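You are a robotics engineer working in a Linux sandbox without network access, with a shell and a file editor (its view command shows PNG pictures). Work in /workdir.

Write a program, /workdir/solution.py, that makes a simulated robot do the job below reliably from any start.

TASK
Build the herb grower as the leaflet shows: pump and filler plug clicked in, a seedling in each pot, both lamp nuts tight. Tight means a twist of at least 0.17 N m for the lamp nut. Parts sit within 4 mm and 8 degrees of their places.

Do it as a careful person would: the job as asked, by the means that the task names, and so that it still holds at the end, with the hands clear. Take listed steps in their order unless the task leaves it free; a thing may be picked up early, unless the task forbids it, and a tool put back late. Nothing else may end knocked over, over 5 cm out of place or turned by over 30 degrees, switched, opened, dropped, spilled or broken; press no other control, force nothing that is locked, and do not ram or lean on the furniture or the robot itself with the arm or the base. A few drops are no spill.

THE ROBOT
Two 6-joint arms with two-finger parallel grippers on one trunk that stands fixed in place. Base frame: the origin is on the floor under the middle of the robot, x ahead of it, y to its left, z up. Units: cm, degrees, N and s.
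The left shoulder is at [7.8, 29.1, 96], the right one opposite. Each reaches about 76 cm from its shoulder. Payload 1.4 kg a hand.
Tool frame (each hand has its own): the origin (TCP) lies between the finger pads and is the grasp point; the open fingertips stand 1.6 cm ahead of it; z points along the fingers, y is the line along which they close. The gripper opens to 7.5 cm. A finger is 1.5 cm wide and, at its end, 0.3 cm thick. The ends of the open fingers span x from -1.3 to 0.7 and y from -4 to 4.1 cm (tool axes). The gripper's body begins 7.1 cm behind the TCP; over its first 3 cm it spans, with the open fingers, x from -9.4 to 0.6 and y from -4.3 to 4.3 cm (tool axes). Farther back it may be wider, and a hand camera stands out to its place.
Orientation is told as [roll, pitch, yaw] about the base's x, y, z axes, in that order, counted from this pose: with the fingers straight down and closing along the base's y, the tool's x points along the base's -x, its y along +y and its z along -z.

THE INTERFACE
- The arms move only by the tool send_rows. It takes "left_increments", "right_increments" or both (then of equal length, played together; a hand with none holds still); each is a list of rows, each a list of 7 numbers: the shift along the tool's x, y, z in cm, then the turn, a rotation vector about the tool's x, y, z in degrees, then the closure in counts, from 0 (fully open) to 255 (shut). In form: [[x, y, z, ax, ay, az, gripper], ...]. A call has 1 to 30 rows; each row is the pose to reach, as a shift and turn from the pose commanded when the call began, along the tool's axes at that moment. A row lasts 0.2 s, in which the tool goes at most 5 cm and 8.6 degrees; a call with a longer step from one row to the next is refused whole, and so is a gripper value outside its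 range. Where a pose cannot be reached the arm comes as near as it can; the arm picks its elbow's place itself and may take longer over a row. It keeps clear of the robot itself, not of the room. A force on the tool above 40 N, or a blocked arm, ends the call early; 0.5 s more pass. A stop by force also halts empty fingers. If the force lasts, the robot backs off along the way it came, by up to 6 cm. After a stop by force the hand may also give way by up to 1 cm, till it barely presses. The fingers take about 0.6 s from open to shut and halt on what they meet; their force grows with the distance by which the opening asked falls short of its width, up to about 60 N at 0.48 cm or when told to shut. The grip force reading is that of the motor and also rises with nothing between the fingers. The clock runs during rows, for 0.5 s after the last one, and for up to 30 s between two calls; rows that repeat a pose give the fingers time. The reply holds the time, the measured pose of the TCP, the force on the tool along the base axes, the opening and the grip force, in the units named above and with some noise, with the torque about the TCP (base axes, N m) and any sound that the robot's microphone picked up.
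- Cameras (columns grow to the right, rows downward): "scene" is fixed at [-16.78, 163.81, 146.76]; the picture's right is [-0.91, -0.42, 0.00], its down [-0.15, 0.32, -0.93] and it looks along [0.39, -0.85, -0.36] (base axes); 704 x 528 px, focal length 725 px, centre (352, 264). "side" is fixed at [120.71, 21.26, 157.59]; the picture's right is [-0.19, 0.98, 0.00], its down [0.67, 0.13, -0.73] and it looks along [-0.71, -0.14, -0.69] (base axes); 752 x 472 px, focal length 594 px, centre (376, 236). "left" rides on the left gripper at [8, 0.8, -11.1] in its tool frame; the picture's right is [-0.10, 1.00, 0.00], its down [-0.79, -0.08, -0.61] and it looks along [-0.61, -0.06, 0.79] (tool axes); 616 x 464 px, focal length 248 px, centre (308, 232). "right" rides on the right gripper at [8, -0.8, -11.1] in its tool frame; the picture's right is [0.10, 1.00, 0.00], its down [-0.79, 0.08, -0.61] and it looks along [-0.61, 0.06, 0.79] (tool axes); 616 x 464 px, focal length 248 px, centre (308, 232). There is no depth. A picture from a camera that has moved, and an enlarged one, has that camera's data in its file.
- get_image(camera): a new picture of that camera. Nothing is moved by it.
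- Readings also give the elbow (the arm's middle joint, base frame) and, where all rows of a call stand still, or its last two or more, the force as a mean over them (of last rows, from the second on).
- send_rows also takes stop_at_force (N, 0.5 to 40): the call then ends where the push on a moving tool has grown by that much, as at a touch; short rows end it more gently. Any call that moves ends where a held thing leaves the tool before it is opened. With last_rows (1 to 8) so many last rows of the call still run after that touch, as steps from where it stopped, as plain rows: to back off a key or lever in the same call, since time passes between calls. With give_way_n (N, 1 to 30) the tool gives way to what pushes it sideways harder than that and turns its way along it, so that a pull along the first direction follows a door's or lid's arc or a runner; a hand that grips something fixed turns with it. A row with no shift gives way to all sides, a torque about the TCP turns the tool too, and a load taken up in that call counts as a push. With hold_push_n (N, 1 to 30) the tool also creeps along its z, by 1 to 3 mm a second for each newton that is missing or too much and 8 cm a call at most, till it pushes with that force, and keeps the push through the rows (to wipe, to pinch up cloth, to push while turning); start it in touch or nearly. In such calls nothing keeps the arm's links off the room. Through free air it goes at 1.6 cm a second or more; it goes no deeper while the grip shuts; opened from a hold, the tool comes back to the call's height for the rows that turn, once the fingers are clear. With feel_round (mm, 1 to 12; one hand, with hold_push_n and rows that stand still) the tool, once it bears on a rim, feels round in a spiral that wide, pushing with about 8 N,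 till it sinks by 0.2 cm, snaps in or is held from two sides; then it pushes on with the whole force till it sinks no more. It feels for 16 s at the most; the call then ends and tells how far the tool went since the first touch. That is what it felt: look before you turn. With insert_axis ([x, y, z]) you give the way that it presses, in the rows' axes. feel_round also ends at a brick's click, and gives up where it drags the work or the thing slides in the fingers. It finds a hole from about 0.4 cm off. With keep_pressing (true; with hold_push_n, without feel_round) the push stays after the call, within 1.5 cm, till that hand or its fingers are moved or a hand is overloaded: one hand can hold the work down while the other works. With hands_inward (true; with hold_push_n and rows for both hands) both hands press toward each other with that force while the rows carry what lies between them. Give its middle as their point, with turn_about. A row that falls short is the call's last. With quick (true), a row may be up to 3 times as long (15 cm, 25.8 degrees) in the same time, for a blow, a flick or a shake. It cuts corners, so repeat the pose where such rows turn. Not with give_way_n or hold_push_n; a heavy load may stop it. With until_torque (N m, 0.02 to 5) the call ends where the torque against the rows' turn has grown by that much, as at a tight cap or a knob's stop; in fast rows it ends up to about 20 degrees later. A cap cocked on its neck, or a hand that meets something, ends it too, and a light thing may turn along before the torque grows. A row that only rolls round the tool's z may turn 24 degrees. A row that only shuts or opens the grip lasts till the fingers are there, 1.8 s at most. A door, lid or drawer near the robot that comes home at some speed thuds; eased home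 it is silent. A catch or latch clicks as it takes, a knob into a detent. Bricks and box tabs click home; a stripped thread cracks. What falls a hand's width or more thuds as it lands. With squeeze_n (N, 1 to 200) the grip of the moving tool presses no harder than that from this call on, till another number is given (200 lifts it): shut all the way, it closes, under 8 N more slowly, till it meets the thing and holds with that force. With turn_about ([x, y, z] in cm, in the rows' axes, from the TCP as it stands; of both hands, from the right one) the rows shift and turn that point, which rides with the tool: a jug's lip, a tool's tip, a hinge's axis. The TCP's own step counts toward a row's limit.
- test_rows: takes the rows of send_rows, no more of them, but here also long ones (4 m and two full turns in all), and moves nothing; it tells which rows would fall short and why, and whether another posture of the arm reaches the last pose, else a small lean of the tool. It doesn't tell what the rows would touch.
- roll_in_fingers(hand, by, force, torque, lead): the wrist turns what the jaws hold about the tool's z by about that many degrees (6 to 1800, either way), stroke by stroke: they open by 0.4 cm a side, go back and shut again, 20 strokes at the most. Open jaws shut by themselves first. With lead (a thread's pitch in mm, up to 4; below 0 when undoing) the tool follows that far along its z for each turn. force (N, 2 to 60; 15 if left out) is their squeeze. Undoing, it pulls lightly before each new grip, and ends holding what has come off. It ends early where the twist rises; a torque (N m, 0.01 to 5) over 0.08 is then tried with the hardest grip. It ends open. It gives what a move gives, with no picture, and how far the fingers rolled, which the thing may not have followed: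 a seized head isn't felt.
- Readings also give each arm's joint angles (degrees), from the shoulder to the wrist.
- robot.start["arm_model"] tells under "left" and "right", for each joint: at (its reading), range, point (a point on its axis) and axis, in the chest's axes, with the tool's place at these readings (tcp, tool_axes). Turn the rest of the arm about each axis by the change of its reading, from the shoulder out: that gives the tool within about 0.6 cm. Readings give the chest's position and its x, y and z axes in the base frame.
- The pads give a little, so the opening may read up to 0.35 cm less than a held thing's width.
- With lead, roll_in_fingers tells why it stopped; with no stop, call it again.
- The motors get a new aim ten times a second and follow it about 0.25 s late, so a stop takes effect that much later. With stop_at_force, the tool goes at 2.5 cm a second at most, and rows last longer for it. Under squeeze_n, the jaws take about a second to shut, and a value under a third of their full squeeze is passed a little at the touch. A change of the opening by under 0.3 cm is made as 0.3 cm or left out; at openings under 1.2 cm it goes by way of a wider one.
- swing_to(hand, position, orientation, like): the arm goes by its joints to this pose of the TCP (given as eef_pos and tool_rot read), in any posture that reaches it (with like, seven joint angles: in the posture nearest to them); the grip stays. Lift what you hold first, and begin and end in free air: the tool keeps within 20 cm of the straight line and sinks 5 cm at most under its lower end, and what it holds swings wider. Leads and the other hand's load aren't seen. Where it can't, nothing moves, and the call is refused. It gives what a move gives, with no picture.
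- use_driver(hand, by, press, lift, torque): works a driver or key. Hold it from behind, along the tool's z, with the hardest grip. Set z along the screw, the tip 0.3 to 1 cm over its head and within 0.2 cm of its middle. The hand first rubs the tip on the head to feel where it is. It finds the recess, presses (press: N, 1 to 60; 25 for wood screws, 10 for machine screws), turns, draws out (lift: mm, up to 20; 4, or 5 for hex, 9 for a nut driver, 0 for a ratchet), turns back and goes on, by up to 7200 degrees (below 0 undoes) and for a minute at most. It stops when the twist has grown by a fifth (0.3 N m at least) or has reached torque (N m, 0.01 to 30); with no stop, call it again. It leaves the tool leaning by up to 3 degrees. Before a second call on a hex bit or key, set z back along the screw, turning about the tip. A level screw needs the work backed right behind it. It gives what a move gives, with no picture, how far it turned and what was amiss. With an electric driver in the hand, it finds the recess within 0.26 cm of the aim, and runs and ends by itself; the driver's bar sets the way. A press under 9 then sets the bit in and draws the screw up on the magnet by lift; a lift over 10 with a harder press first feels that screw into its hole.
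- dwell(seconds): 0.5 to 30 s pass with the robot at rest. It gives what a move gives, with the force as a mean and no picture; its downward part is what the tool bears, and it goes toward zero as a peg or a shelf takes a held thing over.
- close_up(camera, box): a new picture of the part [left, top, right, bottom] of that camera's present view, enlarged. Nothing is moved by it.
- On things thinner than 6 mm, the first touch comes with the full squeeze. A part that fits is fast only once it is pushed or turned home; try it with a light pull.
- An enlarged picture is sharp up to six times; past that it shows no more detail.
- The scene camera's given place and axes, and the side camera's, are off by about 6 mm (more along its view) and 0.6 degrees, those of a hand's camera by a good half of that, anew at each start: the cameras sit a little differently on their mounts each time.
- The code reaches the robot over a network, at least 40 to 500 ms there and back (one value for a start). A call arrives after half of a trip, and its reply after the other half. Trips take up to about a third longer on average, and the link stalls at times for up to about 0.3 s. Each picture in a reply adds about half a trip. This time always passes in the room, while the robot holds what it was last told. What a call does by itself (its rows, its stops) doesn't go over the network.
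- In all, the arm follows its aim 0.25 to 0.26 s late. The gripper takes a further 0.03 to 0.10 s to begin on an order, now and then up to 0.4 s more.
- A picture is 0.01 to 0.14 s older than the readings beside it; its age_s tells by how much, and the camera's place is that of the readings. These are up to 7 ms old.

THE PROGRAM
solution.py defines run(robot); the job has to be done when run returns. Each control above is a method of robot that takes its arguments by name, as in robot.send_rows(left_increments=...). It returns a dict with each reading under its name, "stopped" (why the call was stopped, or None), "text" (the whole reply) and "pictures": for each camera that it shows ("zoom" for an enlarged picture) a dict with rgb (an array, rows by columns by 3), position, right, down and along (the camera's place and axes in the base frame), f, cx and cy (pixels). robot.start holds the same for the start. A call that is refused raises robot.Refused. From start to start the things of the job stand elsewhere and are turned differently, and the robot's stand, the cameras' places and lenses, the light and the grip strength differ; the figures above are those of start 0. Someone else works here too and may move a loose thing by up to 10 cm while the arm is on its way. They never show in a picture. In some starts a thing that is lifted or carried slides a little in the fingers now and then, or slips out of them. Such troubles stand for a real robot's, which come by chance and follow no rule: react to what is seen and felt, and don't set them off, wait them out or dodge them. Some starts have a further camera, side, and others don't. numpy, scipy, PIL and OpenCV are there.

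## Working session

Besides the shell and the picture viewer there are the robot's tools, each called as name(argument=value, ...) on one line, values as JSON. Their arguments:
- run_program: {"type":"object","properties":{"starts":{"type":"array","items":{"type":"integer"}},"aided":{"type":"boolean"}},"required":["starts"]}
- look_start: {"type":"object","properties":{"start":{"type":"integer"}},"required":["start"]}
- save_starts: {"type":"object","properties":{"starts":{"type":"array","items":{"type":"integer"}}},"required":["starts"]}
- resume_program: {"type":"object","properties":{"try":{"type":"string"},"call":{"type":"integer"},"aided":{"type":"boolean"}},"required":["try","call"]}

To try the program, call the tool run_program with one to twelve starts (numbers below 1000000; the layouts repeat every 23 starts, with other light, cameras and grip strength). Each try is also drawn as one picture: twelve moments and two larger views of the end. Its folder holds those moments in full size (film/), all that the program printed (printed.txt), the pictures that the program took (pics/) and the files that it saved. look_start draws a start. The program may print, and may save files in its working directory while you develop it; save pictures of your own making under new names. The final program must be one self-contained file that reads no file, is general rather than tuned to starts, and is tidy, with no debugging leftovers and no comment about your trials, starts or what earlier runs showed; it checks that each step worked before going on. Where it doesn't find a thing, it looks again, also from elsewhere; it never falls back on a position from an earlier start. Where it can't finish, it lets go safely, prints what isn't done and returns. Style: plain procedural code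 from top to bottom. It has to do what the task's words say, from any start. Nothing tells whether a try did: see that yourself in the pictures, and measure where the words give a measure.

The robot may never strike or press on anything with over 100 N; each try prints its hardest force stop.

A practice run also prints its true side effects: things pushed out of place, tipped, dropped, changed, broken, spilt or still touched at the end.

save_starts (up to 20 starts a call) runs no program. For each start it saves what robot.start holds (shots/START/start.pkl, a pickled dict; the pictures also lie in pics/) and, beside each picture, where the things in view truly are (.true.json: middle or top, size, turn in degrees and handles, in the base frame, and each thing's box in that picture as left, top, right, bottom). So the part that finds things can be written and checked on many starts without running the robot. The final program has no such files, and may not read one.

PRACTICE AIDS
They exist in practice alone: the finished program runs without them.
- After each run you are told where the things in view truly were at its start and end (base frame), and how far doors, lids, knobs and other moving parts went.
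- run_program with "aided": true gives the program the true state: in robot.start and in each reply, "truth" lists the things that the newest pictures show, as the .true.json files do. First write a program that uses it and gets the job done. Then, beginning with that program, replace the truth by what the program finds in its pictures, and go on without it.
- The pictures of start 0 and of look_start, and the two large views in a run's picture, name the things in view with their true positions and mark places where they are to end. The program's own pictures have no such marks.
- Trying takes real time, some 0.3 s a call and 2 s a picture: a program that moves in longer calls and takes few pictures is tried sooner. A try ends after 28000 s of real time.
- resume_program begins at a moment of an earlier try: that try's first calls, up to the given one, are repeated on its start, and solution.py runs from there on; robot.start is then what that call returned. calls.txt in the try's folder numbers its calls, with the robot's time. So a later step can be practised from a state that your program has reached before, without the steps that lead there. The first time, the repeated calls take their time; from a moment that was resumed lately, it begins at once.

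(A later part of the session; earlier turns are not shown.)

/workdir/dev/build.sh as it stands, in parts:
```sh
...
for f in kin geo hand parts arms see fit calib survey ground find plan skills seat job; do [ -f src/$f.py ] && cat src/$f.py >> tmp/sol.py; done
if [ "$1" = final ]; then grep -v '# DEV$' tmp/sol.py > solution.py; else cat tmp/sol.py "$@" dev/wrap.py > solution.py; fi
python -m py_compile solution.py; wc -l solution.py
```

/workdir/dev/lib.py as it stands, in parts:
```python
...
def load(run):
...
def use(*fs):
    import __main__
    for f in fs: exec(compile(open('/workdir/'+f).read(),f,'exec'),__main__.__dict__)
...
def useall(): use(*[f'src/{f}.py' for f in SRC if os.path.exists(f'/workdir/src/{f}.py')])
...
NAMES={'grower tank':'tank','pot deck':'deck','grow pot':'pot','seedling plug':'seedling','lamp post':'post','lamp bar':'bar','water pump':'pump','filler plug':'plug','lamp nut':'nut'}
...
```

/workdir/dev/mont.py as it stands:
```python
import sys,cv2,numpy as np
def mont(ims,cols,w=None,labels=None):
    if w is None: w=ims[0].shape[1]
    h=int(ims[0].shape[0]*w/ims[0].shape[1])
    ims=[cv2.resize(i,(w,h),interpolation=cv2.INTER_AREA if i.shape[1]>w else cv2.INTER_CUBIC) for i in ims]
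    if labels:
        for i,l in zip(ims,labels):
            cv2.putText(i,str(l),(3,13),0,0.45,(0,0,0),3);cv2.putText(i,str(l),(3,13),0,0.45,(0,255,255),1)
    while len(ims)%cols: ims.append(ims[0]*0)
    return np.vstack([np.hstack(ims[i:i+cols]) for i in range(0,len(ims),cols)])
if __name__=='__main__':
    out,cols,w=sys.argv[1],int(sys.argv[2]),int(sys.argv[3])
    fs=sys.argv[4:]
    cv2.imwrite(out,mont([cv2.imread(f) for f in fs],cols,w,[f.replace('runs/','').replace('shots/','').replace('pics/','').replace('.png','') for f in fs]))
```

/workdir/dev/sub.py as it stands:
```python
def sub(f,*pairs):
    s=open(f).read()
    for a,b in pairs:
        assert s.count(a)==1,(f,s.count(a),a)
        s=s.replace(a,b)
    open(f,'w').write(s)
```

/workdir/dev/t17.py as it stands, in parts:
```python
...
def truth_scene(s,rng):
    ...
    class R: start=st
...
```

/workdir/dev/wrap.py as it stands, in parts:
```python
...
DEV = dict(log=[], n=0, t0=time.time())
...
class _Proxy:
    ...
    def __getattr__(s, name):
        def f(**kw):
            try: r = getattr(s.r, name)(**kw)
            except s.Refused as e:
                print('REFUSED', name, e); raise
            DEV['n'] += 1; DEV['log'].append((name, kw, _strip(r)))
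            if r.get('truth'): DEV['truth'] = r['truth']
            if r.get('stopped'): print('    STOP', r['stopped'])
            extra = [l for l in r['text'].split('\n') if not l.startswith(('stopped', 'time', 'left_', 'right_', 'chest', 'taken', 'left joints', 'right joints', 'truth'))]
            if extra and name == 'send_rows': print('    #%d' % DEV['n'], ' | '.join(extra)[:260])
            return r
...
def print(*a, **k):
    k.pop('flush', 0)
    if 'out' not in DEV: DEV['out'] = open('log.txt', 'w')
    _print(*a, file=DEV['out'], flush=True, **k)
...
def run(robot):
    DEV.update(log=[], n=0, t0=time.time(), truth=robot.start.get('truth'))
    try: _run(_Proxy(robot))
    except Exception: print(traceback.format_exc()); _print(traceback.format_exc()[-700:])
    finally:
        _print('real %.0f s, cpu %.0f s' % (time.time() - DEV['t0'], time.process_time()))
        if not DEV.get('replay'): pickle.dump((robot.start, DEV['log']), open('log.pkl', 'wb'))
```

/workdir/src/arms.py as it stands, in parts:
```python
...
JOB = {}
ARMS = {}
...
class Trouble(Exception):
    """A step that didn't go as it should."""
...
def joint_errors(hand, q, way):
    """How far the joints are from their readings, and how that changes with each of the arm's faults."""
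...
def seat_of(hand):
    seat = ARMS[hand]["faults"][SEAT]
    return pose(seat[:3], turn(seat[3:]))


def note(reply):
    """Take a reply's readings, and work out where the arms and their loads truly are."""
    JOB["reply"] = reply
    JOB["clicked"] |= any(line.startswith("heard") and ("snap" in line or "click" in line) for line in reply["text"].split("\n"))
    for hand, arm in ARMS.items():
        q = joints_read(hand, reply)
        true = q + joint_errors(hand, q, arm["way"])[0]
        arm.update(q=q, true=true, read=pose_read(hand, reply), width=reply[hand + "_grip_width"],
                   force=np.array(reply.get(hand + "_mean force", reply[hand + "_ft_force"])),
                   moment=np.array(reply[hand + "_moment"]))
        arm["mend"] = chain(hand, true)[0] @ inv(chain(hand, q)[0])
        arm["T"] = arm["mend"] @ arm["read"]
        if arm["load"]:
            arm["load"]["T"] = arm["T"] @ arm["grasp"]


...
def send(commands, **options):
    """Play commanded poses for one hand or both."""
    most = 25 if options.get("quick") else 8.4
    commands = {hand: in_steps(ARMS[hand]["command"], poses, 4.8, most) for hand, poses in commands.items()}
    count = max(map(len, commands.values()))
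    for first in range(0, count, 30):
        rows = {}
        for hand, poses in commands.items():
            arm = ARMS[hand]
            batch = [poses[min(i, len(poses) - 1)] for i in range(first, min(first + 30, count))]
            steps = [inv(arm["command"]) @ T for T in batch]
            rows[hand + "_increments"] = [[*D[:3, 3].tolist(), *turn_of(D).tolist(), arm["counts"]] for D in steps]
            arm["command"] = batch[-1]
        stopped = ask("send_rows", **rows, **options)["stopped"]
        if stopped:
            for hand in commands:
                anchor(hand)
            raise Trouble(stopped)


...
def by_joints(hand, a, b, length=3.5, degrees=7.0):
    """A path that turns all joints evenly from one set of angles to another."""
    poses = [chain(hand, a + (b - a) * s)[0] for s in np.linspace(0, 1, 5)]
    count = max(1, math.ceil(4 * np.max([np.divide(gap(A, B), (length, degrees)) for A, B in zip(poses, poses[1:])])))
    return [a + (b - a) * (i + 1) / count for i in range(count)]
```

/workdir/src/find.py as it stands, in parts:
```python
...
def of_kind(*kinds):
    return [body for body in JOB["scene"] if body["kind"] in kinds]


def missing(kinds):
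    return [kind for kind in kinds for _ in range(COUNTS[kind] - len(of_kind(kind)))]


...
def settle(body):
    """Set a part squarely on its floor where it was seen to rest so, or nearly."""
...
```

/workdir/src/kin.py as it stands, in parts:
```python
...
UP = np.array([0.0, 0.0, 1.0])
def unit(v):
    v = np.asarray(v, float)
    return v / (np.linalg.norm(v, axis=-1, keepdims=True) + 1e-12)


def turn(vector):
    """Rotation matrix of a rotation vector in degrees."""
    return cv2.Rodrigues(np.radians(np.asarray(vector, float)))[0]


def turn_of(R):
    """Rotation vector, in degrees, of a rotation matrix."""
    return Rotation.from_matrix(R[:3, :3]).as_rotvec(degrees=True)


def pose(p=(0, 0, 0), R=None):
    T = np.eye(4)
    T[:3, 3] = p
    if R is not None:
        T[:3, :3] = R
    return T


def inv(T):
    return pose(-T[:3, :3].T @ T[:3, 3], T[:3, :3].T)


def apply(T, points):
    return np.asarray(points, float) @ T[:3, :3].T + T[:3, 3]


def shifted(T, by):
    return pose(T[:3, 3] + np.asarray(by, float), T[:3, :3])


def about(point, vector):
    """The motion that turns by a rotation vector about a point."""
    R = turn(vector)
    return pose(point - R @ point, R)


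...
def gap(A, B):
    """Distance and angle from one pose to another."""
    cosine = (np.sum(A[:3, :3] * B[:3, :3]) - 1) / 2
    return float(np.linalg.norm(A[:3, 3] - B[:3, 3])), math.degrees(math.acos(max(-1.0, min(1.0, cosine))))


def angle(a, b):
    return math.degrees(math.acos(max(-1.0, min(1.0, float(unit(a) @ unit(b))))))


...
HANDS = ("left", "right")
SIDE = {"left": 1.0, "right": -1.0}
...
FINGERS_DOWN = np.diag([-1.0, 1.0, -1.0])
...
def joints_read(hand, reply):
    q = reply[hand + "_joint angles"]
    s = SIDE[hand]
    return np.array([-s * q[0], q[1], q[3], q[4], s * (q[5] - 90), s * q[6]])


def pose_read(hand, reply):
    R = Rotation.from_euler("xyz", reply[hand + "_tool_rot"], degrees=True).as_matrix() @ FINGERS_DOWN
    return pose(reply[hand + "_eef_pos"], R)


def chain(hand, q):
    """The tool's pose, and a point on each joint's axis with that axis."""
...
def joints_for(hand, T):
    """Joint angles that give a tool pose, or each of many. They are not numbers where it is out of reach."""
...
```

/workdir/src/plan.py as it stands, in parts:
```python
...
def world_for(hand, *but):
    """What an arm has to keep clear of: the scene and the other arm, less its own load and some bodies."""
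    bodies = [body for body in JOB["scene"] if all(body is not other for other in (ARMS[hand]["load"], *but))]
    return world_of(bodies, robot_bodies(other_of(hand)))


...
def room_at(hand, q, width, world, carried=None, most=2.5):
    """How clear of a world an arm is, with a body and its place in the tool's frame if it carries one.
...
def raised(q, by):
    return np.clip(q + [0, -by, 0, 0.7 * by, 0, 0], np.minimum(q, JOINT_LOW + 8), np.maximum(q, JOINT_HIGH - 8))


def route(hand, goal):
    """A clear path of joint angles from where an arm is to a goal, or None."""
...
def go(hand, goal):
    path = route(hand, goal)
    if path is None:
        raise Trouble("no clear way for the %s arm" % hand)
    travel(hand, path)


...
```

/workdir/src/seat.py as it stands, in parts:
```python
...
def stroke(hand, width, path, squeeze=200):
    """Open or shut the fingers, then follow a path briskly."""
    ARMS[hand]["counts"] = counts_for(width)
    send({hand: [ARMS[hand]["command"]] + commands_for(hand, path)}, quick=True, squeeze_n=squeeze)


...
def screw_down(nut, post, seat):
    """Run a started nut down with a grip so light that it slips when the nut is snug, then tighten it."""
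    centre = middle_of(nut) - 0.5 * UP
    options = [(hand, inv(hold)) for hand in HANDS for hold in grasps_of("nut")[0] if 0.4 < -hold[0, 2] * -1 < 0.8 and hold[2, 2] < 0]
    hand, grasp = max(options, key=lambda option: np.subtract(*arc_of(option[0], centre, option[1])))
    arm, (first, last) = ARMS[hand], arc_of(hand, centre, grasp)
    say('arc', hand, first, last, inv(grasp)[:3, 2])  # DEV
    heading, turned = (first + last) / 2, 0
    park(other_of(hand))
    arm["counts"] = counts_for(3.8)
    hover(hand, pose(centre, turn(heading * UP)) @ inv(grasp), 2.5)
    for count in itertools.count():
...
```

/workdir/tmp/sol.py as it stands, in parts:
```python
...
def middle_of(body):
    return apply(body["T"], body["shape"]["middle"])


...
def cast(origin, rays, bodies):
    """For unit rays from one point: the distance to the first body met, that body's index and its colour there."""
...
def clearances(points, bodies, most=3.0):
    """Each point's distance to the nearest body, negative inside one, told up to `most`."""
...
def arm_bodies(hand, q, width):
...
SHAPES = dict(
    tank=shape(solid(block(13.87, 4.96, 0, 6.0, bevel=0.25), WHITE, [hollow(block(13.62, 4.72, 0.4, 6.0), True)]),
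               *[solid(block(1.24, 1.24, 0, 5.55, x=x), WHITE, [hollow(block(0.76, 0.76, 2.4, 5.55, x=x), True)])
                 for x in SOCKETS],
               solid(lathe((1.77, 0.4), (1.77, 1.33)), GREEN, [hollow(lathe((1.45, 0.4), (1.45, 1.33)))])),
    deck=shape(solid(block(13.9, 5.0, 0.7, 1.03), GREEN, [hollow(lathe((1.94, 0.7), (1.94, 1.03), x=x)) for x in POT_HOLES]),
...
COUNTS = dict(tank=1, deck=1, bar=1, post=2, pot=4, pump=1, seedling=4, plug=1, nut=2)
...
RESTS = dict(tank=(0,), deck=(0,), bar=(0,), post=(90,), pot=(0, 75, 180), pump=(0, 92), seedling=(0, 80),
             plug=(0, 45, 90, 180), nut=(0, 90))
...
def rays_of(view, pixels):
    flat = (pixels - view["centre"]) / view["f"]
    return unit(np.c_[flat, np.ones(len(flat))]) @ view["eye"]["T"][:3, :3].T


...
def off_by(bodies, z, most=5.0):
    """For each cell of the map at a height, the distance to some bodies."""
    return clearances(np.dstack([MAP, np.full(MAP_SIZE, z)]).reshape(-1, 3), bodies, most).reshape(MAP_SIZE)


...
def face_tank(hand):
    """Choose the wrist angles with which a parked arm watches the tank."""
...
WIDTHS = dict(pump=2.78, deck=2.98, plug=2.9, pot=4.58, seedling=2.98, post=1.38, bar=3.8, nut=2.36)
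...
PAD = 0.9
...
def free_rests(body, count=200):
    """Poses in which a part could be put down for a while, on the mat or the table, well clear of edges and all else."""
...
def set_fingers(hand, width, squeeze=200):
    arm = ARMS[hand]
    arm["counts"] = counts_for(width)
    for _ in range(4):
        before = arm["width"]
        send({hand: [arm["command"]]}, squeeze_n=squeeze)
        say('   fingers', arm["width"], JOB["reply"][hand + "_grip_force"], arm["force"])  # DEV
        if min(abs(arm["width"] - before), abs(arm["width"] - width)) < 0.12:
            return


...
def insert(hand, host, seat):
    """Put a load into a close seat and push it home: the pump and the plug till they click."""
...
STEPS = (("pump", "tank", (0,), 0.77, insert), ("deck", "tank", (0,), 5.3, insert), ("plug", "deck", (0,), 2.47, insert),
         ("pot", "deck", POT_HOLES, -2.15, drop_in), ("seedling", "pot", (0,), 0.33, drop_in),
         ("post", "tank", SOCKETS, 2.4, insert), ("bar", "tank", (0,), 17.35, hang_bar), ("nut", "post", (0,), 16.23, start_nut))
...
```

```bash
cd /workdir && sed -i 's/if 0.4 < -hold\[0, 2\] \* -1 < 0.8 and/if 0.4 < hold[0, 2] < 0.8 and/' src/seat.py && cat > dev/mock.py <<'E'
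# crude offline robot, to catch errors in the program's logic
from lib import *
useall()
import t17, __main__ as M
t17.__dict__.update({k:v for k,v in M.__dict__.items() if not k.startswith('__')})
use('dev/wrap.py')
RGB=np.array([[40,40,42],[70,45,25],[90,180,110],[50,110,220],[225,225,225],[150,150,152],[170,145,100],[120,100,80]],float)
class Mock:
    class Refused(Exception): pass
    def __init__(s,n,chaos):
        s.rng=np.random.default_rng(n); t17.truth_scene(n,s.rng); s.start=JOB['robot'].start; s.chaos=chaos
        for k in missing(COUNTS):
            b=dict(kind=k,shape=SHAPES[k]); b['T']=[T for T in free_rests(b,60) if T[2,2]>.9 and 35<T[0,3]<55 and abs(T[1,3])<45][0]; JOB['scene'].append(b); JOB['reply']=dict(JOB['reply'],time=JOB['reply']['time']+1)
        s.W=[dict(b) for b in JOB['scene']]; s.t=0
        s.A={h:dict(cmd=ARMS[h]['read'],read=ARMS[h]['read'],w=7.5,held=None,m=0) for h in HANDS}
    def true(s,h,T):
        q=joints_for(h,T); return q+joint_errors(h,q,ARMS[h]['way'])[0]
    def free(s,b,T):
        O=[o for o in s.W if o is not b]; B=dict(b,T=T)
        return clearances(apply(T,b['shape']['points']),O,1).min()>-0.03 and clearances(np.vstack([apply(o['T'],o['shape']['skin']) for o in O]),[B],1).min()>-0.03
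    def reply(s,text='',stopped=None,pics={}):
        r=dict(time=s.t,text=text,stopped=stopped,pictures=pics,truth=[dict(name=[n for n in NAMES if NAMES[n]==b['kind']][0],centre=middle_of(b).round(2).tolist(),tilt=round(angle(b['T'][:3,2],UP)),yaw=np.degrees(np.arctan2(b['T'][1,0],b['T'][0,0]))) for b in s.W if b['kind'] in COUNTS])
        for h,a in s.A.items():
            q=joints_for(h,a['read']); S=SIDE[h]
            r.update({h+'_eef_pos':a['read'][:3,3].tolist(),h+'_tool_rot':Rotation.from_matrix(a['read'][:3,:3]@FINGERS_DOWN).as_euler('xyz',degrees=True).tolist(),h+'_joint angles':[-S*q[0],q[1],0,q[2],q[3],S*q[4]+90,S*q[5]],h+'_grip_width':a['w'],h+'_grip_force':0,h+'_ft_force':[0,0,0],h+'_moment':[0,0,a['m']]})
        return r
    def fall(s,b):
        k=b['kind']; tilt=angle(b['T'][:3,2],UP); r=min(RESTS[k]+(0,),key=lambda x:abs(x-tilt))
        b['T']=shifted(about(middle_of(b),(r-tilt)*unit(np.cross(UP,b['T'][:3,2])))@b['T'],0.1*UP)
        for st in (0.3,0.02):
            while s.free(b,shifted(b['T'],-st*UP)) and b['T'][2,3]>60: b['T']=shifted(b['T'],-st*UP)
    def send_rows(s,**kw):
        text='';stopped=None
        for h,a in s.A.items():
            rows=kw.get(h+'_increments')
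            if not rows: continue
            assert np.isfinite(rows).all() and len(rows)<=30
            P=[a['cmd']@pose(r[:3],turn(r[3:6])) for r in rows]; s.t+=.2*len(rows)+.7; want=7.5-rows[-1][6]/34.3; a['m']=0
            T0=chain(h,s.true(h,a['read']))[0]; b=a['held']
            if b and want>WIDTHS[b['kind']]:
                a['held']=None
                if not b.get('fixed'): s.fall(b)
            elif not b and want<a['w']-.3:
                for o in s.W:
                    if o['kind'] in WIDTHS and want<WIDTHS[o['kind']]<a['w'] and clearances(apply(T0,[[0,y,PAD] for y in np.linspace(-1,1,21)*a['w']/2]),[o]).min()<0.1: a['held']=o; a['g']=inv(T0)@o['T']
            b=a['held']; a['w']=WIDTHS[b['kind']]-.05 if b else want
            spin=sum(turn_of(B@inv(A))[2] for A,B in zip([a['cmd']]+P,P))
            a['cmd']=P[-1]; a['read']=shifted(P[-1],s.rng.normal(0,.03,3)); T=chain(h,s.true(h,a['read']))[0]
            if b and b.get('fixed'):
                if b['kind']=='nut':
                    b['turned']=min(b['turned']-spin,2175 if s.sq(kw)<20 else 9999); a['m']=.06+max(0,b['turned']-2160)*.015; b['T']=shifted(b['T0'],-min(b['turned'],2160)/3600*UP)
                else: a['read']=shifted(a['read'],(b['T']-T@a['g'])[:3,3])
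            elif b:
                B=T@a['g']; rise=0; tank=[o for o in s.W if o['kind']=='tank'][0]['T']; loc=apply(inv(tank),B[:3,3])
                stop={'pump':1.07,'plug':8.07,'nut':19.25}.get(b['kind'],-9); here=abs(loc[1])<.6 and abs(abs(loc[0])-15.2*(b['kind']=='nut'))<.6
                while rise<2.5 and (not s.free(b,shifted(B,rise*UP)) or (here and loc[2]+rise<stop)): rise+=.03
                a['read']=shifted(a['read'],rise*UP); b['T']=shifted(B,rise*UP)
                if here and loc[2]+rise<stop+.1:
                    if b['kind']=='nut' and spin<-40: b.update(fixed=1,turned=-spin,T0=pose(b['T'][:3,3]))
                    if b['kind']!='nut' and P[-1][2,3]-min(p[2,3] for p in P)>4: b.update(fixed=1,T=shifted(b['T'],-.3*UP)); text='heard: snap'
                if rise==0 and gap(T,T0)[0]>4 and s.rng.random()<s.chaos:
                    if s.rng.random()<.6: a['g']=shifted(about(PAD*UP,[0,s.rng.normal(0,8),0])@a['g'],[0,0,.3]); print('*** SLIDE')
                    else: a['held']=None; a['w']=want; s.fall(b); stopped='a held thing left the tool'; print('*** DROP',middle_of(b))
            elif gap(T,T0)[0]>10 and s.rng.random()<s.chaos:
                o=min((o for o in s.W if o['kind'] in WIDTHS),key=lambda o:math.dist(middle_of(o),T[:3,3]))
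                for _ in range(20*(o['T'][2,3]<77 and not o.get('fixed') and math.dist(middle_of(o),T[:3,3])<9)):
                    N=shifted(about(middle_of(o),s.rng.normal(0,15)*UP)@o['T'],s.rng.uniform(-7,7,3)*[1,1,0])
                    if s.free(o,shifted(N,.05*UP)): o['T']=N; s.fall(o); print('*** MOVED',o['kind'],middle_of(o)); break
        return s.reply(text,stopped)
    def sq(s,kw): s._sq=kw.get('squeeze_n',getattr(s,'_sq',200)); return s._sq
    def swing_to(s,hand,**kw): s.A[hand]['cmd']=s.A[hand]['read']; return s.reply()
    def dwell(s,seconds): return s.reply()
    def close_up(s,camera,box,name='zoom'):
        L=JOB['lenses'][camera]; z=616/(box[2]-box[0]); f=L['f']*z; c=(L['centre']+.5-box[:2])*z
        a=s.A[camera]; C=chain(camera,s.true(camera,a['read']))[0]@ARMS[camera]['mount']@seat_of(camera); R=a['read']@ARMS[camera]['mount']
        u,v=np.meshgrid(np.arange(.5,616,2),np.arange(.5,464,2)); rays=rays_of(dict(f=f,centre=c-.5,eye=dict(T=C)),np.c_[u.ravel(),v.ravel()])
        d,who,col=cast(C[:3,3],rays,s.W+[b for h in HANDS for b in arm_bodies(h,s.true(h,s.A[h]['read']),s.A[h]['w'])])
        X=(rays*d[:,None]).reshape(232,308,3); n=unit(np.cross(np.gradient(X,axis=0),np.gradient(X,axis=1))); sh=cv2.medianBlur(np.float32(.8+n@[.1,.07,.2]),3)
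        im=cv2.resize(RGB[col].reshape(232,308,3)*sh[...,None],(616,464))
        return s.reply(pics={name:dict(rgb=np.uint8(im.clip(0,255)),position=R[:3,3],right=R[:3,0],down=R[:3,1],along=R[:3,2],f=f,cx=c[0],cy=c[1])})
    def get_image(s,camera): return s.close_up(camera,np.array([0,0,616,464]),camera)
n=int(sys.argv[1]); R=Mock(n,float(sys.argv[2])); skip=sys.argv[3:]
os.makedirs('runs/mock%d'%n,exist_ok=True); os.chdir('runs/mock%d'%n); os.system('rm -f *')
def resumed(robot):
    JOB['robot']=robot; DEV['replay']=True
    for b in of_kind(*COUNTS): settle(b)
    of_kind('tank')[0]['seat']=pose()
    for h in HANDS: face_tank(h)
    for kind,hk,xs,z,_ in STEPS:
        if not skip or kind==skip[0]: break
        for (host,x),b in zip(itertools.product(of_kind(hk),xs),of_kind(kind)):
            b.update(T=host['T']@pose([x,0,z]),seat=host['seat']@pose([x,0,z]),done=1); R.W[[o is b for o in JOB['scene']].index(True)].update(T=b['T'],fixed=1)
    return True
run(R)
E
export OMP_NUM_THREADS=1; (timeout 500 python dev/mock.py 0 0 & timeout 500 python dev/mock.py 5 0 post; wait); for m in 0 5; do grep -E "TROUBLE|take|seat |END|FINAL|Error" runs/mock$m/log.txt | cut -c1-200 | head -50; done
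```

```text
Traceback (most recent call last):
  File "dev/wrap.py", line 63, in run
    else: a['held']=None; a['w']=want; s.fall(b); stopped='a held thing left the tool'; print('*** DROP',middle_of(b))
    ^^^^^^^^
  File "src/job.py", line 135, in run
  File "src/job.py", line 97, in mount
  File "src/job.py", line 57, in look_for
    a['read']=shifted(a['read'],rise*UP); b['T']=shifted(B,rise*UP)
    ~^^^^^^^^
  File "src/find.py", line 123, in find_parts
  File "src/find.py", line 43, in likely_places
    elif not b and want<a['w']-.3:
    
KeyError: 'on table'

real 80 s, cpu 79 s
real 89 s, cpu 89 s
[0 1s] take pump left 38.62 [48.1  51.5  76.31] tilt 92 tool [ 0.76  0.21 -0.62] rest [46.88 41.45 74.9 ]
[15 25s] take pump left 17.74 [46.91 41.46 77.14] tilt 0 tool [ 0.01  0.08 -1.  ] rest False
[37 56s] seat pump [-0.02 -0.06  0.02] [-0.    0.31 -0.01]
[37 56s] take deck left 21.81 [64.5  39.5  76.44] tilt 0 tool [ 0.43  0.25 -0.87] rest False
[58 81s] seat deck [-0.04 -0.16 -0.03] [-0.02 -0.01 -0.05]
[58 81s] take plug left 18.03 [37.  44.8 74.9] tilt 0 tool [ 0.09  0.01 -1.  ] rest False
[80 112s] seat plug [ 0.1  -0.08  0.05] [-0.1  -0.24 -0.01]
[80 112s] take pot left 18.79 [42.2  14.3  77.04] tilt 0 tool [ 0.34 -0.04 -0.94] rest False
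[96 131s] seat pot [ 0.05 -0.09 -0.02] [ 0.25 -0.28  0.01]
[96 131s] take pot left 18.13 [43.6  36.9  77.04] tilt 0 tool [ 0.  0. -1.] rest False
[113 156s] seat pot [ 0.07  0.02 -0.02] [0.21 0.25 0.02]
[113 156s] take pot left 18.31 [54.   43.   77.04] tilt 0 tool [ 0.09  0.15 -0.98] rest False
[130 181s] seat pot [ 0.04  0.01 -0.03] [-0.2  -0.22  0.01]
[130 181s] take pot left 19.05 [42.3  58.2  75.96] tilt 75 tool [ 0.42  0.49 -0.77] rest False
[146 201s] seat pot [-0.01 -0.01 -0.  ] [-0.21 -0.14  0.01]
[146 201s] take seedling left 20.38 [ 46.2  -14.8   78.25] tilt 0 tool [ 0.39 -0.31 -0.87] rest False
[165 224s] seat seedling [ 0.03  0.09 -0.1 ] [0.51 0.77 0.03]
[167 226s] seat seedling [ 0.02  0.08 -0.11] [ 0.49  0.89 -0.04]
[167 226s] take seedling left 21.27 [ 41.   -22.    78.25] tilt 0 tool [ 0.51 -0.39 -0.77] rest False
[183 246s] seat seedling [ 0.22  0.17 -0.09] [ 0.57 -1.23  0.02]
[185 248s] seat seedling [ 0.17  0.15 -0.15] [ 0.63 -1.3  -0.02]
[187 251s] seat seedling [ 0.01 -0.01 -0.31] [ 1.42 -0.45 -0.03]
[187 251s] TROUBLE the seedling doesn't sit on its seat
KeyError: 'on table'
[0 1s] take post left 38.16 [62.3  30.5  76.39] tilt 90 tool [ 0.35  0.35 -0.87] rest [14.96 61.28 75.59]
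[15 27s] take post left 20.01 [ 7.01 64.38 75.59] tilt 89 tool [ 0.6  -0.24 -0.77] rest False
[36 55s] seat post [-0.01  0.08  0.01] [ 0.07 -0.22  0.21]
[36 55s] take post left 40.39 [66.9  25.9  76.39] tilt 90 tool [ 0.5   0.5  -0.71] rest [20.46 68.07 75.59]
[51 80s] take post left 19.98 [12.21 70.31 75.59] tilt 90 tool [ 0.62 -0.17 -0.76] rest False
[114 209s] TROUBLE the post doesn't go into its seat
[171 326s] TROUBLE the post doesn't go into its seat
[181 344s] take post left 19.9 [ 7.76 67.02 75.59] tilt 89 tool [ 0.64 -0.02 -0.77] rest False
[250 484s] TROUBLE the post doesn't go into its seat
[305 593s] TROUBLE the post doesn't go into its seat
[315 609s] take post left 19.97 [16.05 59.84 75.59] tilt 90 tool [ 0.6   0.23 -0.76] rest False
[380 741s] TROUBLE the post doesn't go into its seat
[443 867s] TROUBLE the post doesn't go into its seat
[453 883s] take post left 19.94 [12.53 62.39 75.59] tilt 89 tool [ 0.57  0.02 -0.82] rest False
[514 1007s] TROUBLE the post doesn't go into its seat
[573 1125s] TROUBLE the post doesn't go into its seat
[584 1143s] END 3
FINAL plug [-0.   0.   8.7] 0 | pot [-10.6   0.    5.3] 0 | pot [-5.2  0.   5.3] 0 | pot [5.2 0.  5.3] 0 | pot [10.6  0.   5.3] 0 | tank [-0.  0.  3.] 0 | bar [ 7.5 14.8  0.8] 0 | nut [17.1  8.1  0.6]
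```

```bash
cd /workdir && grep -E "^\[(18[3-7]) " runs/mock0/log.txt | cut -c1-200; grep -E "^\[(6[0-9]|7[0-5]) " runs/mock5/log.txt | cut -c1-220; ls runs/mock5 | head -20 | tr '\n' ' '; cat dev/fm.py
```

```text
[183 246s]   refit seedling n101 m0.31 w0.20 err [-0.18  0.2   1.07] tilt 1.3/0 | tank n118 m0.92 w0.59 err [-0.02  0.03 -0.02] tilt 0.1/0 |
[183 246s] seat seedling [ 0.22  0.17 -0.09] [ 0.57 -1.23  0.02]
[185 248s]   refit seedling n185 m0.31 w0.08 err [-0.15  0.15  1.01] tilt 1.4/0 | tank n133 m0.93 w0.62 err [-0.01  0.03 -0.02] tilt 0.0/0 |
[185 248s] seat seedling [ 0.17  0.15 -0.15] [ 0.63 -1.3  -0.02]
[187 251s]   refit seedling n285 m0.40 w0.27 err [-0.   -0.    0.87] tilt 1.5/0 | tank n133 m0.95 w0.63 err [-0.01  0.04 -0.01] tilt 0.0/0 |
[187 251s] seat seedling [ 0.01 -0.01 -0.31] [ 1.42 -0.45 -0.03]
[187 251s] TROUBLE the seedling doesn't sit on its seat
[62 98s]   slip? held 0.93 best 0.00 (0.0, 1.7075472925031877e-06)
[62 98s]   refit post n227 m0.98 w0.84 err [-0.   -0.04 -0.03] tilt 0.1/0 | tank n269 m0.86 w0.81 err [ 0.01 -0.   -0.01] tilt 0.0/0 |
[66 102s]   slip? held 0.94 best 0.00 (0.045684780377312995, 0.1223616493235414)
[66 102s]   refit post n250 m1.00 w0.95 err [ 0.02 -0.   -0.05] tilt 0.2/0 | tank n358 m0.90 w0.85 err [ 0.02 -0.01 -0.01] tilt 0.0/0 |
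[67 105s]  peck [0. 0.] landed [-0.05  0.08 -1.07] miss [ 0.05 -0.08 -0.03  0.    0.    0.  ] [0 0 0]
[69 109s]  pressed 7 [ 0.27  0.05 -2.27  0.1  -0.59  0.12] [0 0 0] False
[70 112s]  peck [-0.04 -0.03] landed [-0.02 -0.03 -1.11] miss [-0.02 -0.01  0.01  0.   -0.    0.  ] [0 0 0]
[72 117s]  pressed 7 [ 0.22  0.06 -2.36  0.1  -0.6   0.12] [0 0 0] False
[73 120s]  peck [0.01 0.07] landed [-0.02  0.06 -1.1 ] miss [ 0.03  0.01 -0.   -0.    0.    0.  ] [0 0 0]
[75 124s]  pressed 7 [ 0.23  0.02 -2.29  0.1  -0.6   0.12] [0 0 0] False
f0003.jpg f0010.jpg f0015.jpg f0017.jpg f0025.jpg f0029.jpg f0036.jpg f0038.jpg f0046.jpg f0051.jpg f0053.jpg f0062.jpg f0066.jpg f0079.jpg f0090.jpg f0099.jpg f0108.jpg f0119.jpg f0123.jpg f0134.jpg import sys,cv2,numpy as np,glob
from mont import mont
run=glob.glob('/workdir/runs/'+sys.argv[1]+('' if '_' in sys.argv[1] else '_*'))[0]; cols=int(sys.argv[2]); w=int(sys.argv[3]); ims=[]
for n in sys.argv[4:]:
    im=cv2.imread('%s/f%04d.jpg'%(run,int(n))); ims+=[im[:,i:i+616] for i in range(0,im.shape[1],616)]
cv2.imwrite('/workdir/tmp/g.png',mont(ims,cols,w))
```

```bash
cd /workdir && python - <<'E'
import sys; sys.path.insert(0,'dev')
from sub import sub
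sub('dev/mock.py',
("        s.W=[dict(b)","        JOB['on table']=off_by(of_kind('table'),74)<4\n        s.W=[dict(b)"),
("for st in (0.3,0.02)","for st in (0.15,0.02)"),
("                while rise<2.5 and","                if not s.free(b,B) and not s.free(b,shifted(b['T'],[.5,0,.15])) and s.free(b,shifted(b['T'],[0,0,.15])): N=shifted(b['T'],(B-b['T'])[2,3]*UP); a['read']=N@inv(B)@a['read']; B=N\n                while rise<2.5 and"))
sub('dev/fm.py',("('' if '_' in sys.argv[1] else '_*')","('' if '_' in sys.argv[1] or 'mock' in sys.argv[1] else '_*')"))
E
export OMP_NUM_THREADS=1; (timeout 500 python dev/mock.py 0 0 seedling & timeout 500 python dev/mock.py 5 0 post; wait); for m in 0 5; do grep -E "TROUBLE|take|seat |END|FINAL|Error|arc|draw|started" runs/mock$m/log.txt | cut -c1-200 | head -50; done
```

```text
real 86 s, cpu 85 s
real 318 s, cpu 317 s
[0 1s] take seedling left 20.41 [ 46.2  -14.8   78.25] tilt 0 tool [ 0.39 -0.31 -0.87] rest False
[20 25s] seat seedling [ 0.01  0.03 -0.06] [ 0.29 -0.21  0.02]
[20 25s] take seedling left 21.28 [ 41.   -22.    78.25] tilt 0 tool [ 0.51 -0.39 -0.77] rest False
[36 45s] seat seedling [-0.01  0.01 -0.05] [ 0.12 -0.07  0.03]
[36 45s] take seedling right 20.11 [ 37.6  -27.7   77.35] tilt 0 tool [ 0.12 -0.49 -0.87] rest False
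[53 72s] seat seedling [ 0.   -0.03 -0.06] [ 0.06 -0.07 -0.02]
[53 72s] take seedling right 21.95 [ 66.8  -31.1   77.35] tilt 0 tool [ 0.53  0.22 -0.82] rest False
[69 91s] seat seedling [ 0.03 -0.01 -0.05] [ 0.07 -0.02 -0.01]
[69 91s] take post right 41.23 [ 60.6  -17.5   76.39] tilt 90 tool [ 0.5   0.   -0.87] rest [42.26  4.17 75.59]
[83 110s] take post left 21.31 [42.07 12.75 75.59] tilt 90 tool [ 0.   -0.09 -1.  ] rest False
[105 146s] seat post [ 0.05 -0.06 -0.02] [-0.03  0.06 -0.33]
[105 146s] take post right 39.44 [ 60.6  -24.    76.39] tilt 90 tool [ 0.42  0.   -0.91] rest [ 51.33 -10.88  75.59]
[120 170s] take post right 21.12 [ 51.08 -19.44  75.59] tilt 90 tool [ 0.01  0.58 -0.82] rest False
[141 199s] seat post [-0.06 -0.03 -0.01] [-0.01 -0.13  0.38]
   draw 24.6 right [ 69.55 -10.43  76.57  61.95 -10.43  76.57] [ 0.35  0.6  -0.72] [  0.     0.   -17.29] [ 13.  77.  41.  28.  30. 105.]
   draw 24.3 right [ 69.54 -10.47  76.57  61.94 -10.47  76.57] [ 0.35  0.6  -0.72] [  0.    -0.   -17.29] [ 13.  77.  41.  28.  30. 105.]
   draw 24.3 right [ 69.54 -10.47  76.57  61.94 -10.47  76.57] [ 0.35  0.6  -0.72] [  0.    -0.   -17.29] [ 13.  77.  41.  28.  30. 105.]
   draw 24.3 right [ 69.54 -10.47  76.57  61.94 -10.47  76.57] [ 0.35  0.6  -0.72] [  0.    -0.   -17.29] [ 13.  77.  41.  28.  30. 105.]
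   draw 24.3 right [ 69.55 -10.47  76.58  61.95 -10.47  76.58] [ 0.35  0.6  -0.72] [  0.    -0.   -17.29] [ 13.  77.  41.  28.  30. 105.]
   draw 24.3 right [ 69.54 -10.46  76.58  61.94 -10.46  76.57] [ 0.35  0.6  -0.72] [  0.    -0.   -17.29] [ 13.  77.  41.  28.  30. 105.]
   draw 30.2 right [ 66.26 -10.43  76.72  62.7   -9.89  76.72] [ 0.24  0.53 -0.81] [ 0.    0.   -7.41] [ 15.  75.  38.  42.  27. 105.]
[211 284s] TROUBLE the bar isn't where it was
   draw 24.5 right [ 69.59 -10.43  76.57  61.99 -10.44  76.57] [ 0.35  0.6  -0.72] [ -0.    -0.   -17.29] [ 13.  77.  41.  29.  30. 105.]
   draw 24.4 right [ 69.54 -10.46  76.57  61.94 -10.46  76.57] [ 0.35  0.6  -0.72] [ -0.     0.   -17.29] [ 13.  77.  41.  28.  30. 105.]
   draw 24.4 right [ 69.54 -10.46  76.57  61.94 -10.46  76.57] [ 0.35  0.6  -0.72] [ -0.     0.   -17.29] [ 13.  77.  41.  28.  30. 105.]
   draw 24.3 right [ 69.54 -10.47  76.57  61.94 -10.46  76.57] [ 0.35  0.6  -0.72] [ -0.     0.   -17.29] [ 13.  77.  41.  28.  30. 105.]
   draw 24.3 right [ 69.54 -10.47  76.57  61.94 -10.47  76.57] [ 0.35  0.6  -0.72] [ -0.     0.   -17.29] [ 13.  77.  41.  28.  30. 105.]
   draw 24.2 right [ 69.55 -10.48  76.58  61.95 -10.48  76.58] [ 0.35  0.6  -0.72] [ -0.    -0.   -17.29] [ 13.  77.  41.  28.  30. 105.]
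   draw 24.3 right [ 69.54 -10.47  76.58  61.94 -10.47  76.58] [ 0.35  0.6  -0.72] [ -0.    -0.01 -17.29] [ 13.  77.  41.  28.  30. 105.]
[283 383s] TROUBLE no way was found to get the bar to its seat
   draw 24.2 right [ 69.54 -10.48  76.59  61.94 -10.48  76.59] [ 0.35  0.6  -0.72] [  0.    -0.01 -17.29] [ 13.  77.  41.  28.  30. 105.]
   draw 24.2 right [ 69.54 -10.47  76.59  61.94 -10.47  76.59] [ 0.35  0.6  -0.72] [  0.    -0.01 -17.29] [ 13.  77.  41.  28.  30. 105.]
   draw 24.2 right [ 69.54 -10.48  76.59  61.94 -10.48  76.59] [ 0.35  0.6  -0.72] [  0.    -0.01 -17.29] [ 13.  77.  41.  28.  30. 105.]
   draw 24.5 right [ 69.55 -10.42  76.59  61.95 -10.42  76.58] [ 0.35  0.6  -0.72] [  0.01  -0.01 -17.29] [ 13.  77.  41.  28.  30. 105.]
   draw 24.3 right [ 69.55 -10.46  76.59  61.95 -10.46  76.58] [ 0.35  0.6  -0.72] [  0.01  -0.   -17.29] [ 13.  77.  41.  28.  30. 105.]
   draw 24.3 right [ 69.54 -10.47  76.58  61.94 -10.47  76.58] [ 0.35  0.6  -0.72] [  0.01  -0.   -17.29] [ 13.  77.  41.  28.  30. 105.]
   draw 24.3 right [ 69.54 -10.47  76.58  61.94 -10.47  76.58] [ 0.35  0.6  -0.72] [  0.01   0.   -17.29] [ 13.  77.  41.  28.  30. 105.]
[346 456s] TROUBLE no way was found to get the bar to its seat
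   draw 24.2 right [ 69.54 -10.47  76.58  61.94 -10.47  76.57] [ 0.35  0.6  -0.72] [  0.01   0.   -17.29] [ 13.  77.  41.  28.  30. 105.]
   draw 24.3 right [ 69.54 -10.46  76.58  61.94 -10.46  76.57] [ 0.35  0.6  -0.72] [  0.01   0.01 -17.29] [ 13.  77.  41.  28.  30. 105.]
   draw 24.3 right [ 69.54 -10.45  76.58  61.94 -10.45  76.57] [ 0.35  0.6  -0.72] [  0.01   0.01 -17.29] [ 13.  77.  41.  28.  30. 105.]
   draw 24.3 right [ 69.54 -10.46  76.57  61.94 -10.46  76.57] [ 0.35  0.6  -0.72] [  0.01   0.01 -17.29] [ 13.  77.  41.  28.  30. 105.]
   draw 24.3 right [ 69.54 -10.47  76.57  61.94 -10.46  76.57] [ 0.35  0.6  -0.72] [  0.01   0.01 -17.29] [ 13.  77.  41.  28.  30. 105.]
   draw 24.3 right [ 69.55 -10.46  76.57  61.95 -10.46  76.57] [ 0.35  0.6  -0.72] [  0.     0.01 -17.29] [ 13.  77.  41.  28.  30. 105.]
   draw 24.3 right [ 69.54 -10.46  76.57  61.94 -10.46  76.58] [ 0.35  0.6  -0.72] [ -0.     0.01 -17.29] [ 13.  77.  41.  28.  30. 105.]
[409 529s] TROUBLE no way was found to get the bar to its seat
   draw 24.3 right [ 69.54 -10.47  76.58  61.94 -10.46  76.58] [ 0.35  0.6  -0.72] [ -0.     0.01 -17.29] [ 13.  77.  41.  28.  30. 105.]
   draw 24.3 right [ 69.54 -10.46  76.58  61.94 -10.46  76.58] [ 0.35  0.6  -0.72] [ -0.     0.   -17.29] [ 13.  77.  41.  28.  30. 105.]
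   draw 24.2 right [ 69.54 -10.47  76.58  61.94 -10.47  76.59] [ 0.35  0.6  -0.72] [ -0.     0.   -17.29] [ 13.  77.  41.  28.  30. 105.]
   draw 24.2 right [ 69.54 -10.48  76.59  61.94 -10.48  76.59] [ 0.35  0.6  -0.72] [ -0.    -0.   -17.29] [ 13.  77.  41.  28.  30. 105.]
[0 1s] take post left 38.16 [62.3  30.5  76.39] tilt 90 tool [ 0.35  0.35 -0.87] rest [14.96 61.28 75.59]
[15 27s] take post left 20.01 [ 7.01 64.38 75.59] tilt 89 tool [ 0.6  -0.24 -0.77] rest False
[36 55s] seat post [0.06 0.03 0.01] [ 0.16 -0.04  0.38]
[36 55s] take post left 40.39 [66.9  25.9  76.39] tilt 90 tool [ 0.5   0.5  -0.71] rest [20.46 68.07 75.59]
[51 80s] take post left 19.98 [12.21 70.31 75.59] tilt 90 tool [ 0.62 -0.17 -0.76] rest False
[73 111s] seat post [-0.01  0.08 -0.04] [-0.01  0.03 -0.27]
[73 111s] take bar left 19.48 [50.8  50.8  75.68] tilt 0 tool [ 0.  0. -1.] rest False
[111 176s] seat bar [-0.12 -0.03 -0.03] [1.14 0.08 0.42]
[111 176s] take nut left 21.22 [52.78 39.24 75.5 ] tilt 0 tool [ 0.01  0.64 -0.77] rest False
[119 189s] TROUBLE no clear way for the left arm
[166 289s] TROUBLE the nut doesn't go into its seat
[175 302s] take nut left 21.61 [57.  32.  75.5] tilt 0 tool [ 0.11 -0.63 -0.77] rest False
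[175 302s] TROUBLE no clear way for the left arm
[176 304s] take nut left 21.61 [57.  32.  75.5] tilt 0 tool [ 0.11 -0.63 -0.77] rest False
[228 415s] TROUBLE the nut doesn't go into its seat
[238 432s] take nut left 20.76 [23.16 66.26 75.5 ] tilt 0 tool [ 0.64 -0.06 -0.77] rest False
[290 537s] TROUBLE the nut doesn't go into its seat
[337 634s] TROUBLE the nut doesn't go into its seat
[346 644s] take nut left 20.77 [37.17 61.3  75.5 ] tilt 0 tool [-0.41  0.49 -0.77] rest False
[398 748s] TROUBLE the nut doesn't go into its seat
[445 853s] TROUBLE the nut doesn't go into its seat
[455 870s] END 1
FINAL plug [-0.   0.   8.7] 0 | pot [-10.6   0.    5.3] 0 | pot [-5.2  0.   5.3] 0 | pot [5.2 0.  5.3] 0 | pot [10.6  0.   5.3] 0 | tank [-0.  0.  3.] 0 | bar [-0.1 -0.  18.1] 0 | nut [-16.6  -6.3   0
```

```bash
cd /workdir && grep -E "^\[(11[1-9]|12[0-9]|13[0-4]|17[0-7]) " runs/mock5/log.txt | cut -c1-200; grep -B3 -A12 "bar isn't where" runs/mock0/log.txt | cut -c1-200 | head -30
```

```text
[111 176s]   refit bar n1041 m0.97 w0.75 err [ 0.02 -0.02 -0.  ] tilt 1.2/0 | tank n93 m0.98 w0.88 err [ 0.   -0.01 -0.01] tilt 0.0/0 |
[111 176s] seat bar [-0.12 -0.03 -0.03] [1.14 0.08 0.42]
[111 176s] kept STEP nut
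[111 176s] take nut left 21.22 [52.78 39.24 75.5 ] tilt 0 tool [ 0.01  0.64 -0.77] rest False
[114 183s]   refit nut n242 m0.99 w0.85 err [ 0. -0.  0.] tilt 0.1/0 |
[115 185s]    home [-0.    0.    0.01 -0.   -0.   -0.  ] [0 0 0]
[116 186s]    home [ 0.03 -0.04  0.    0.    0.    0.  ] [0 0 0]
[117 187s]    fingers 2.31 0 [0 0 0]
[118 188s]    fingers 2.31 0 [0 0 0]
[119 189s] kept holding nut
[119 189s] TROUBLE no clear way for the left arm
[121 191s] kept holding nut
[124 195s]   slip? held 0.84 best 0.00 (0.0, 0.0)
[124 195s]   refit nut n194 m0.90 w0.81 err [-0.03  0.03 -0.03] tilt 0.6/0 | post n101 m0.98 w0.79 err [-0.02  0.02 -0.02] tilt 0.0/0 |
[129 201s]   slip? held 0.78 best 0.77 (0.05508492078998147, 0.47552025994167857)
[129 201s]   refit nut n175 m0.84 w0.79 err [-0.02  0.   -0.01] tilt 0.3/1 | post n97 m0.98 w0.75 err [-0.03 -0.01 -0.01] tilt 0.0/0 |
[130 204s]  peck [-0.35 -0.35] landed [-0.36 -0.41 -0.14] miss [ 0.    0.06 -0.66 -0.    0.   -0.  ] [0 0 0]
[131 207s]  peck [0. 0.] landed [-0.04  0.   -0.25] miss [ 0.04 -0.   -0.55 -0.    0.    0.  ] [0 0 0]
[132 210s]  peck [-0.04 -0.03] landed [-0.04  0.   -0.25] miss [ 0.01 -0.04 -0.55 -0.    0.    0.  ] [0 0 0]
[133 213s]  peck [0.01 0.07] landed [ 0.    0.12 -0.14] miss [ 0.   -0.05 -0.66  0.    0.    0.  ] [0 0 0]
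[134 217s]  peck [ 0.05 -0.07] landed [ 0.11 -0.1  -0.15] miss [-0.06  0.04 -0.65 -0.   -0.   -0.  ] [0 0 0]
[170 296s]   slip? held 0.80 best 0.00 (0.033154965208286064, 0.2063003857306903)
[170 296s]   refit nut n136 m0.90 w0.84 err [ 0.03  0.04 -0.02] tilt 0.1/0 |
[171 298s]    home [-0.02 -0.02  0.01  0.   -0.   -0.  ] [0 0 0]
[173 300s]    fingers 3.86 0 [0 0 0]
[175 302s]   refit nut n242 m1.00 w0.86 err [-0.01 -0.    0.02] tilt 0.0/0 |
[175 302s] take nut left 21.61 [57.  32.  75.5] tilt 0 tool [ 0.11 -0.63 -0.77] rest False
[175 302s] TROUBLE no clear way for the left arm
[176 304s] take nut left 21.61 [57.  32.  75.5] tilt 0 tool [ 0.11 -0.63 -0.77] rest False
   draw 30.2 right [ 66.26 -10.43  76.72  62.7   -9.89  76.72] [ 0.24  0.53 -0.81] [ 0.    0.   -7.41] [ 15.  75.  38.  42.  27. 105.]
    #210 
[211 284s]   refit bar n648 m0.14 w0.10 err [-0.84  0.07  0.  ] tilt 0.2/0 |
[211 284s] TROUBLE the bar isn't where it was
Trouble with the bar: the bar isn't where it was
    #212 
    #213 
    #215 
    #216 
    #218 
      67 5 3 bar 0 g84.0 s0.95 m0.92|
[219 303s] looked 3 missing [] bar err [ 0.02 -0.01 -0.  ] tilt 0.0/0
   draw 24.5 right [ 69.59 -10.43  76.57  61.99 -10.44  76.57] [ 0.35  0.6  -0.72] [ -0.    -0.   -17.29] [ 13.  77.  41.  29.  30. 105.]
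    #220 
    #221 
[222 312s]   refit bar n392 m0.84 w0.76 err [-0.    0.02 -0.01] tilt 0.1/0 |
    #223 
--
   draw 30.0 right [ 66.26 -10.63  76.74  62.7  -10.07  76.74] [ 0.24  0.53 -0.81] [ 0.    0.   -7.41] [ 14.  75.  39.  42.  27. 105.]
    #536 
[537 675s]   refit bar n645 m0.13 w0.10 err [-0.95  0.02  0.02] tilt 0.2/0 |
[537 675s] TROUBLE the bar isn't where it was
Trouble with the bar: the bar isn't where it was
    #538 
    #539 
    #541 
    #542 
    #544 
    #545 
      67 5 3 bar 1 g102.6 s0.97 m0.98|
```

```bash
cd /workdir && sed -i "s/'nut':19.25/'nut':19.15/" dev/mock.py && python - <<'E'
import sys; sys.path.insert(0,'dev')
from sub import sub
sub('src/plan.py',('''    if path is None:
        raise Trouble("no clear way''','''    if path is None:
        dump_route(hand, goal)  # DEV
        raise Trouble("no clear way'''))
sub('dev/wrap.py',("def resumed(robot):","""def dump_route(hand, goal):
    pickle.dump(({k: v for k, v in JOB.items() if k not in ('robot', 'reply')}, ARMS, hand, goal), open('route_%d.pkl' % DEV['n'], 'wb'))
def resumed(robot):"""),("if extra and name","if any(extra) and name"))
E
cat > dev/t23.py <<'E'
from lib import *
useall()
for f in sys.argv[1:]:
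    J,A,hand,goal=pickle.load(open(f,'rb')); JOB.update(J); ARMS.update(A); arm=ARMS[hand]; W=world_for(hand); c=arm['load'] and (arm['load'],arm['grasp'])
    print(f,hand,arm['true'],goal,arm['T'][:3,3],chain(hand,goal)[0][:3,3])
    print(np.array([room_at(hand,q,arm['width'],W,c) for q in [arm['true']]+by_joints(hand,arm['true'],goal,1.5,5)]))
    for q in (arm['true'],goal): print(np.array([room_at(hand,raised(q,a),arm['width'],W,c) for a in (0,1,2,3,4,6,8,10,14,20,26)]))
    t=time.time(); r=route(hand,goal); print(r and len(r),time.time()-t)
E
export OMP_NUM_THREADS=1; (timeout 500 python dev/mock.py 0 0 nut & timeout 500 python dev/mock.py 5 0 nut; wait); for m in 0 5; do grep -E "TROUBLE|take|seat |END|FINAL|Error|arc|draw|started" runs/mock$m/log.txt | cut -c1-200 | head -30; done; python dev/t23.py runs/mock[05]/route*
```

```text
real 19 s, cpu 20 s
real 24 s, cpu 24 s
[0 1s] take nut left 22.37 [51.6  35.73 75.5 ] tilt 0 tool [ 0.62  0.18 -0.77] rest False
[22 44s] started 80 [-0.05  0.1  -0.54] [0 0 0] [0 0 0]
[27 48s] seat nut [-0.02  0.05 -0.12] [0.17 0.44 0.02]
[27 48s] arc left 380 270 [ 0.77  0.   -0.64]
[95 167s] seat nut [-0.03  0.05 -0.04] [-0.4   0.78  0.  ]
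[95 167s] take nut left 28.73 [ 57.6 -10.5  75.5] tilt 0 tool [ 0.7  -0.08 -0.71] rest False
[116 214s] started 140 [-0.13 -0.08  0.02] [0 0 0] [0 0 0]
[121 217s] seat nut [-0.   -0.04 -0.11] [0.22 0.32 0.01]
[121 217s] arc left 430 285 [ 0.64  0.   -0.77]
[175 322s] seat nut [-0.05 -0.02 -0.06] [-0.13  0.12  0.01]
[177 326s] END 0
FINAL plug [0.  0.  8.7] 0 | pot [10.6  0.   5.3] 0 | pot [5.2 0.  5.3] 0 | pot [-5.2  0.   5.3] 0 | pot [-10.6   0.    5.3] 0 | tank [0. 0. 3.] 0 | bar [ 0.   0.  18.1] 0 | nut [-15.2  -0.   19.2] 0 
[0 1s] take nut left 21.23 [52.78 39.24 75.5 ] tilt 0 tool [ 0.01  0.64 -0.77] rest False
[1 5s] TROUBLE no clear way for the left arm
[1 5s] take nut left 21.23 [52.78 39.24 75.5 ] tilt 0 tool [ 0.01  0.64 -0.77] rest False
[1 5s] TROUBLE no clear way for the left arm
[1 5s] take nut left 21.23 [52.78 39.24 75.5 ] tilt 0 tool [ 0.01  0.64 -0.77] rest False
[1 5s] TROUBLE no clear way for the left arm
[1 5s] take nut left 21.23 [52.78 39.24 75.5 ] tilt 0 tool [ 0.01  0.64 -0.77] rest False
[1 5s] TROUBLE no clear way for the left arm
[1 5s] take nut left 21.23 [52.78 39.24 75.5 ] tilt 0 tool [ 0.01  0.64 -0.77] rest False
[1 5s] TROUBLE no clear way for the left arm
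[1 5s] take nut left 21.23 [52.78 39.24 75.5 ] tilt 0 tool [ 0.01  0.64 -0.77] rest False
[1 5s] TROUBLE no clear way for the left arm
[1 5s] take nut left 21.23 [52.78 39.24 75.5 ] tilt 0 tool [ 0.01  0.64 -0.77] rest False
[1 5s] TROUBLE no clear way for the left arm
[1 5s] take nut left 21.23 [52.78 39.24 75.5 ] tilt 0 tool [ 0.01  0.64 -0.77] rest False
[1 5s] TROUBLE no clear way for the left arm
[2 8s] END 1
FINAL plug [-0.   0.   8.7] 0 | pot [-10.6   0.    5.3] 0 | pot [-5.2  0.   5.3] 0 | pot [5.2 0.  5.3] 0 | pot [10.6  0.   5.3] 0 | tank [-0.  0.  3.] 0 | bar [-0.   0.  18.1] 0 | nut [17.1  8.1  0.6]
runs/mock5/route_1.pkl left [ 25.24   4.09 100.83  76.35  -0.   -24.94] [ 1.65 50.94 71.62 55.22 39.95 86.54] [27.44 42.16 97.89] [52.77 38.66 81.54]
[ 2.5   2.5   2.5   2.26  1.85  1.31  0.82  0.34 -0.09 -0.13 -0.22 -0.21 -0.18 -0.23 -0.09 -0.56 -0.59 -0.59 -0.55 -0.43 -0.29 -0.27 -0.23  0.46]
[2.5 2.5 2.5 2.5 2.5 2.5 2.5 2.5 2.5 2.5 2.5]
[ 0.46  0.41  0.38  0.37 -0.05 -0.44 -0.3   0.05  0.08  1.69  2.5 ]
None 0.6447708606719971
```

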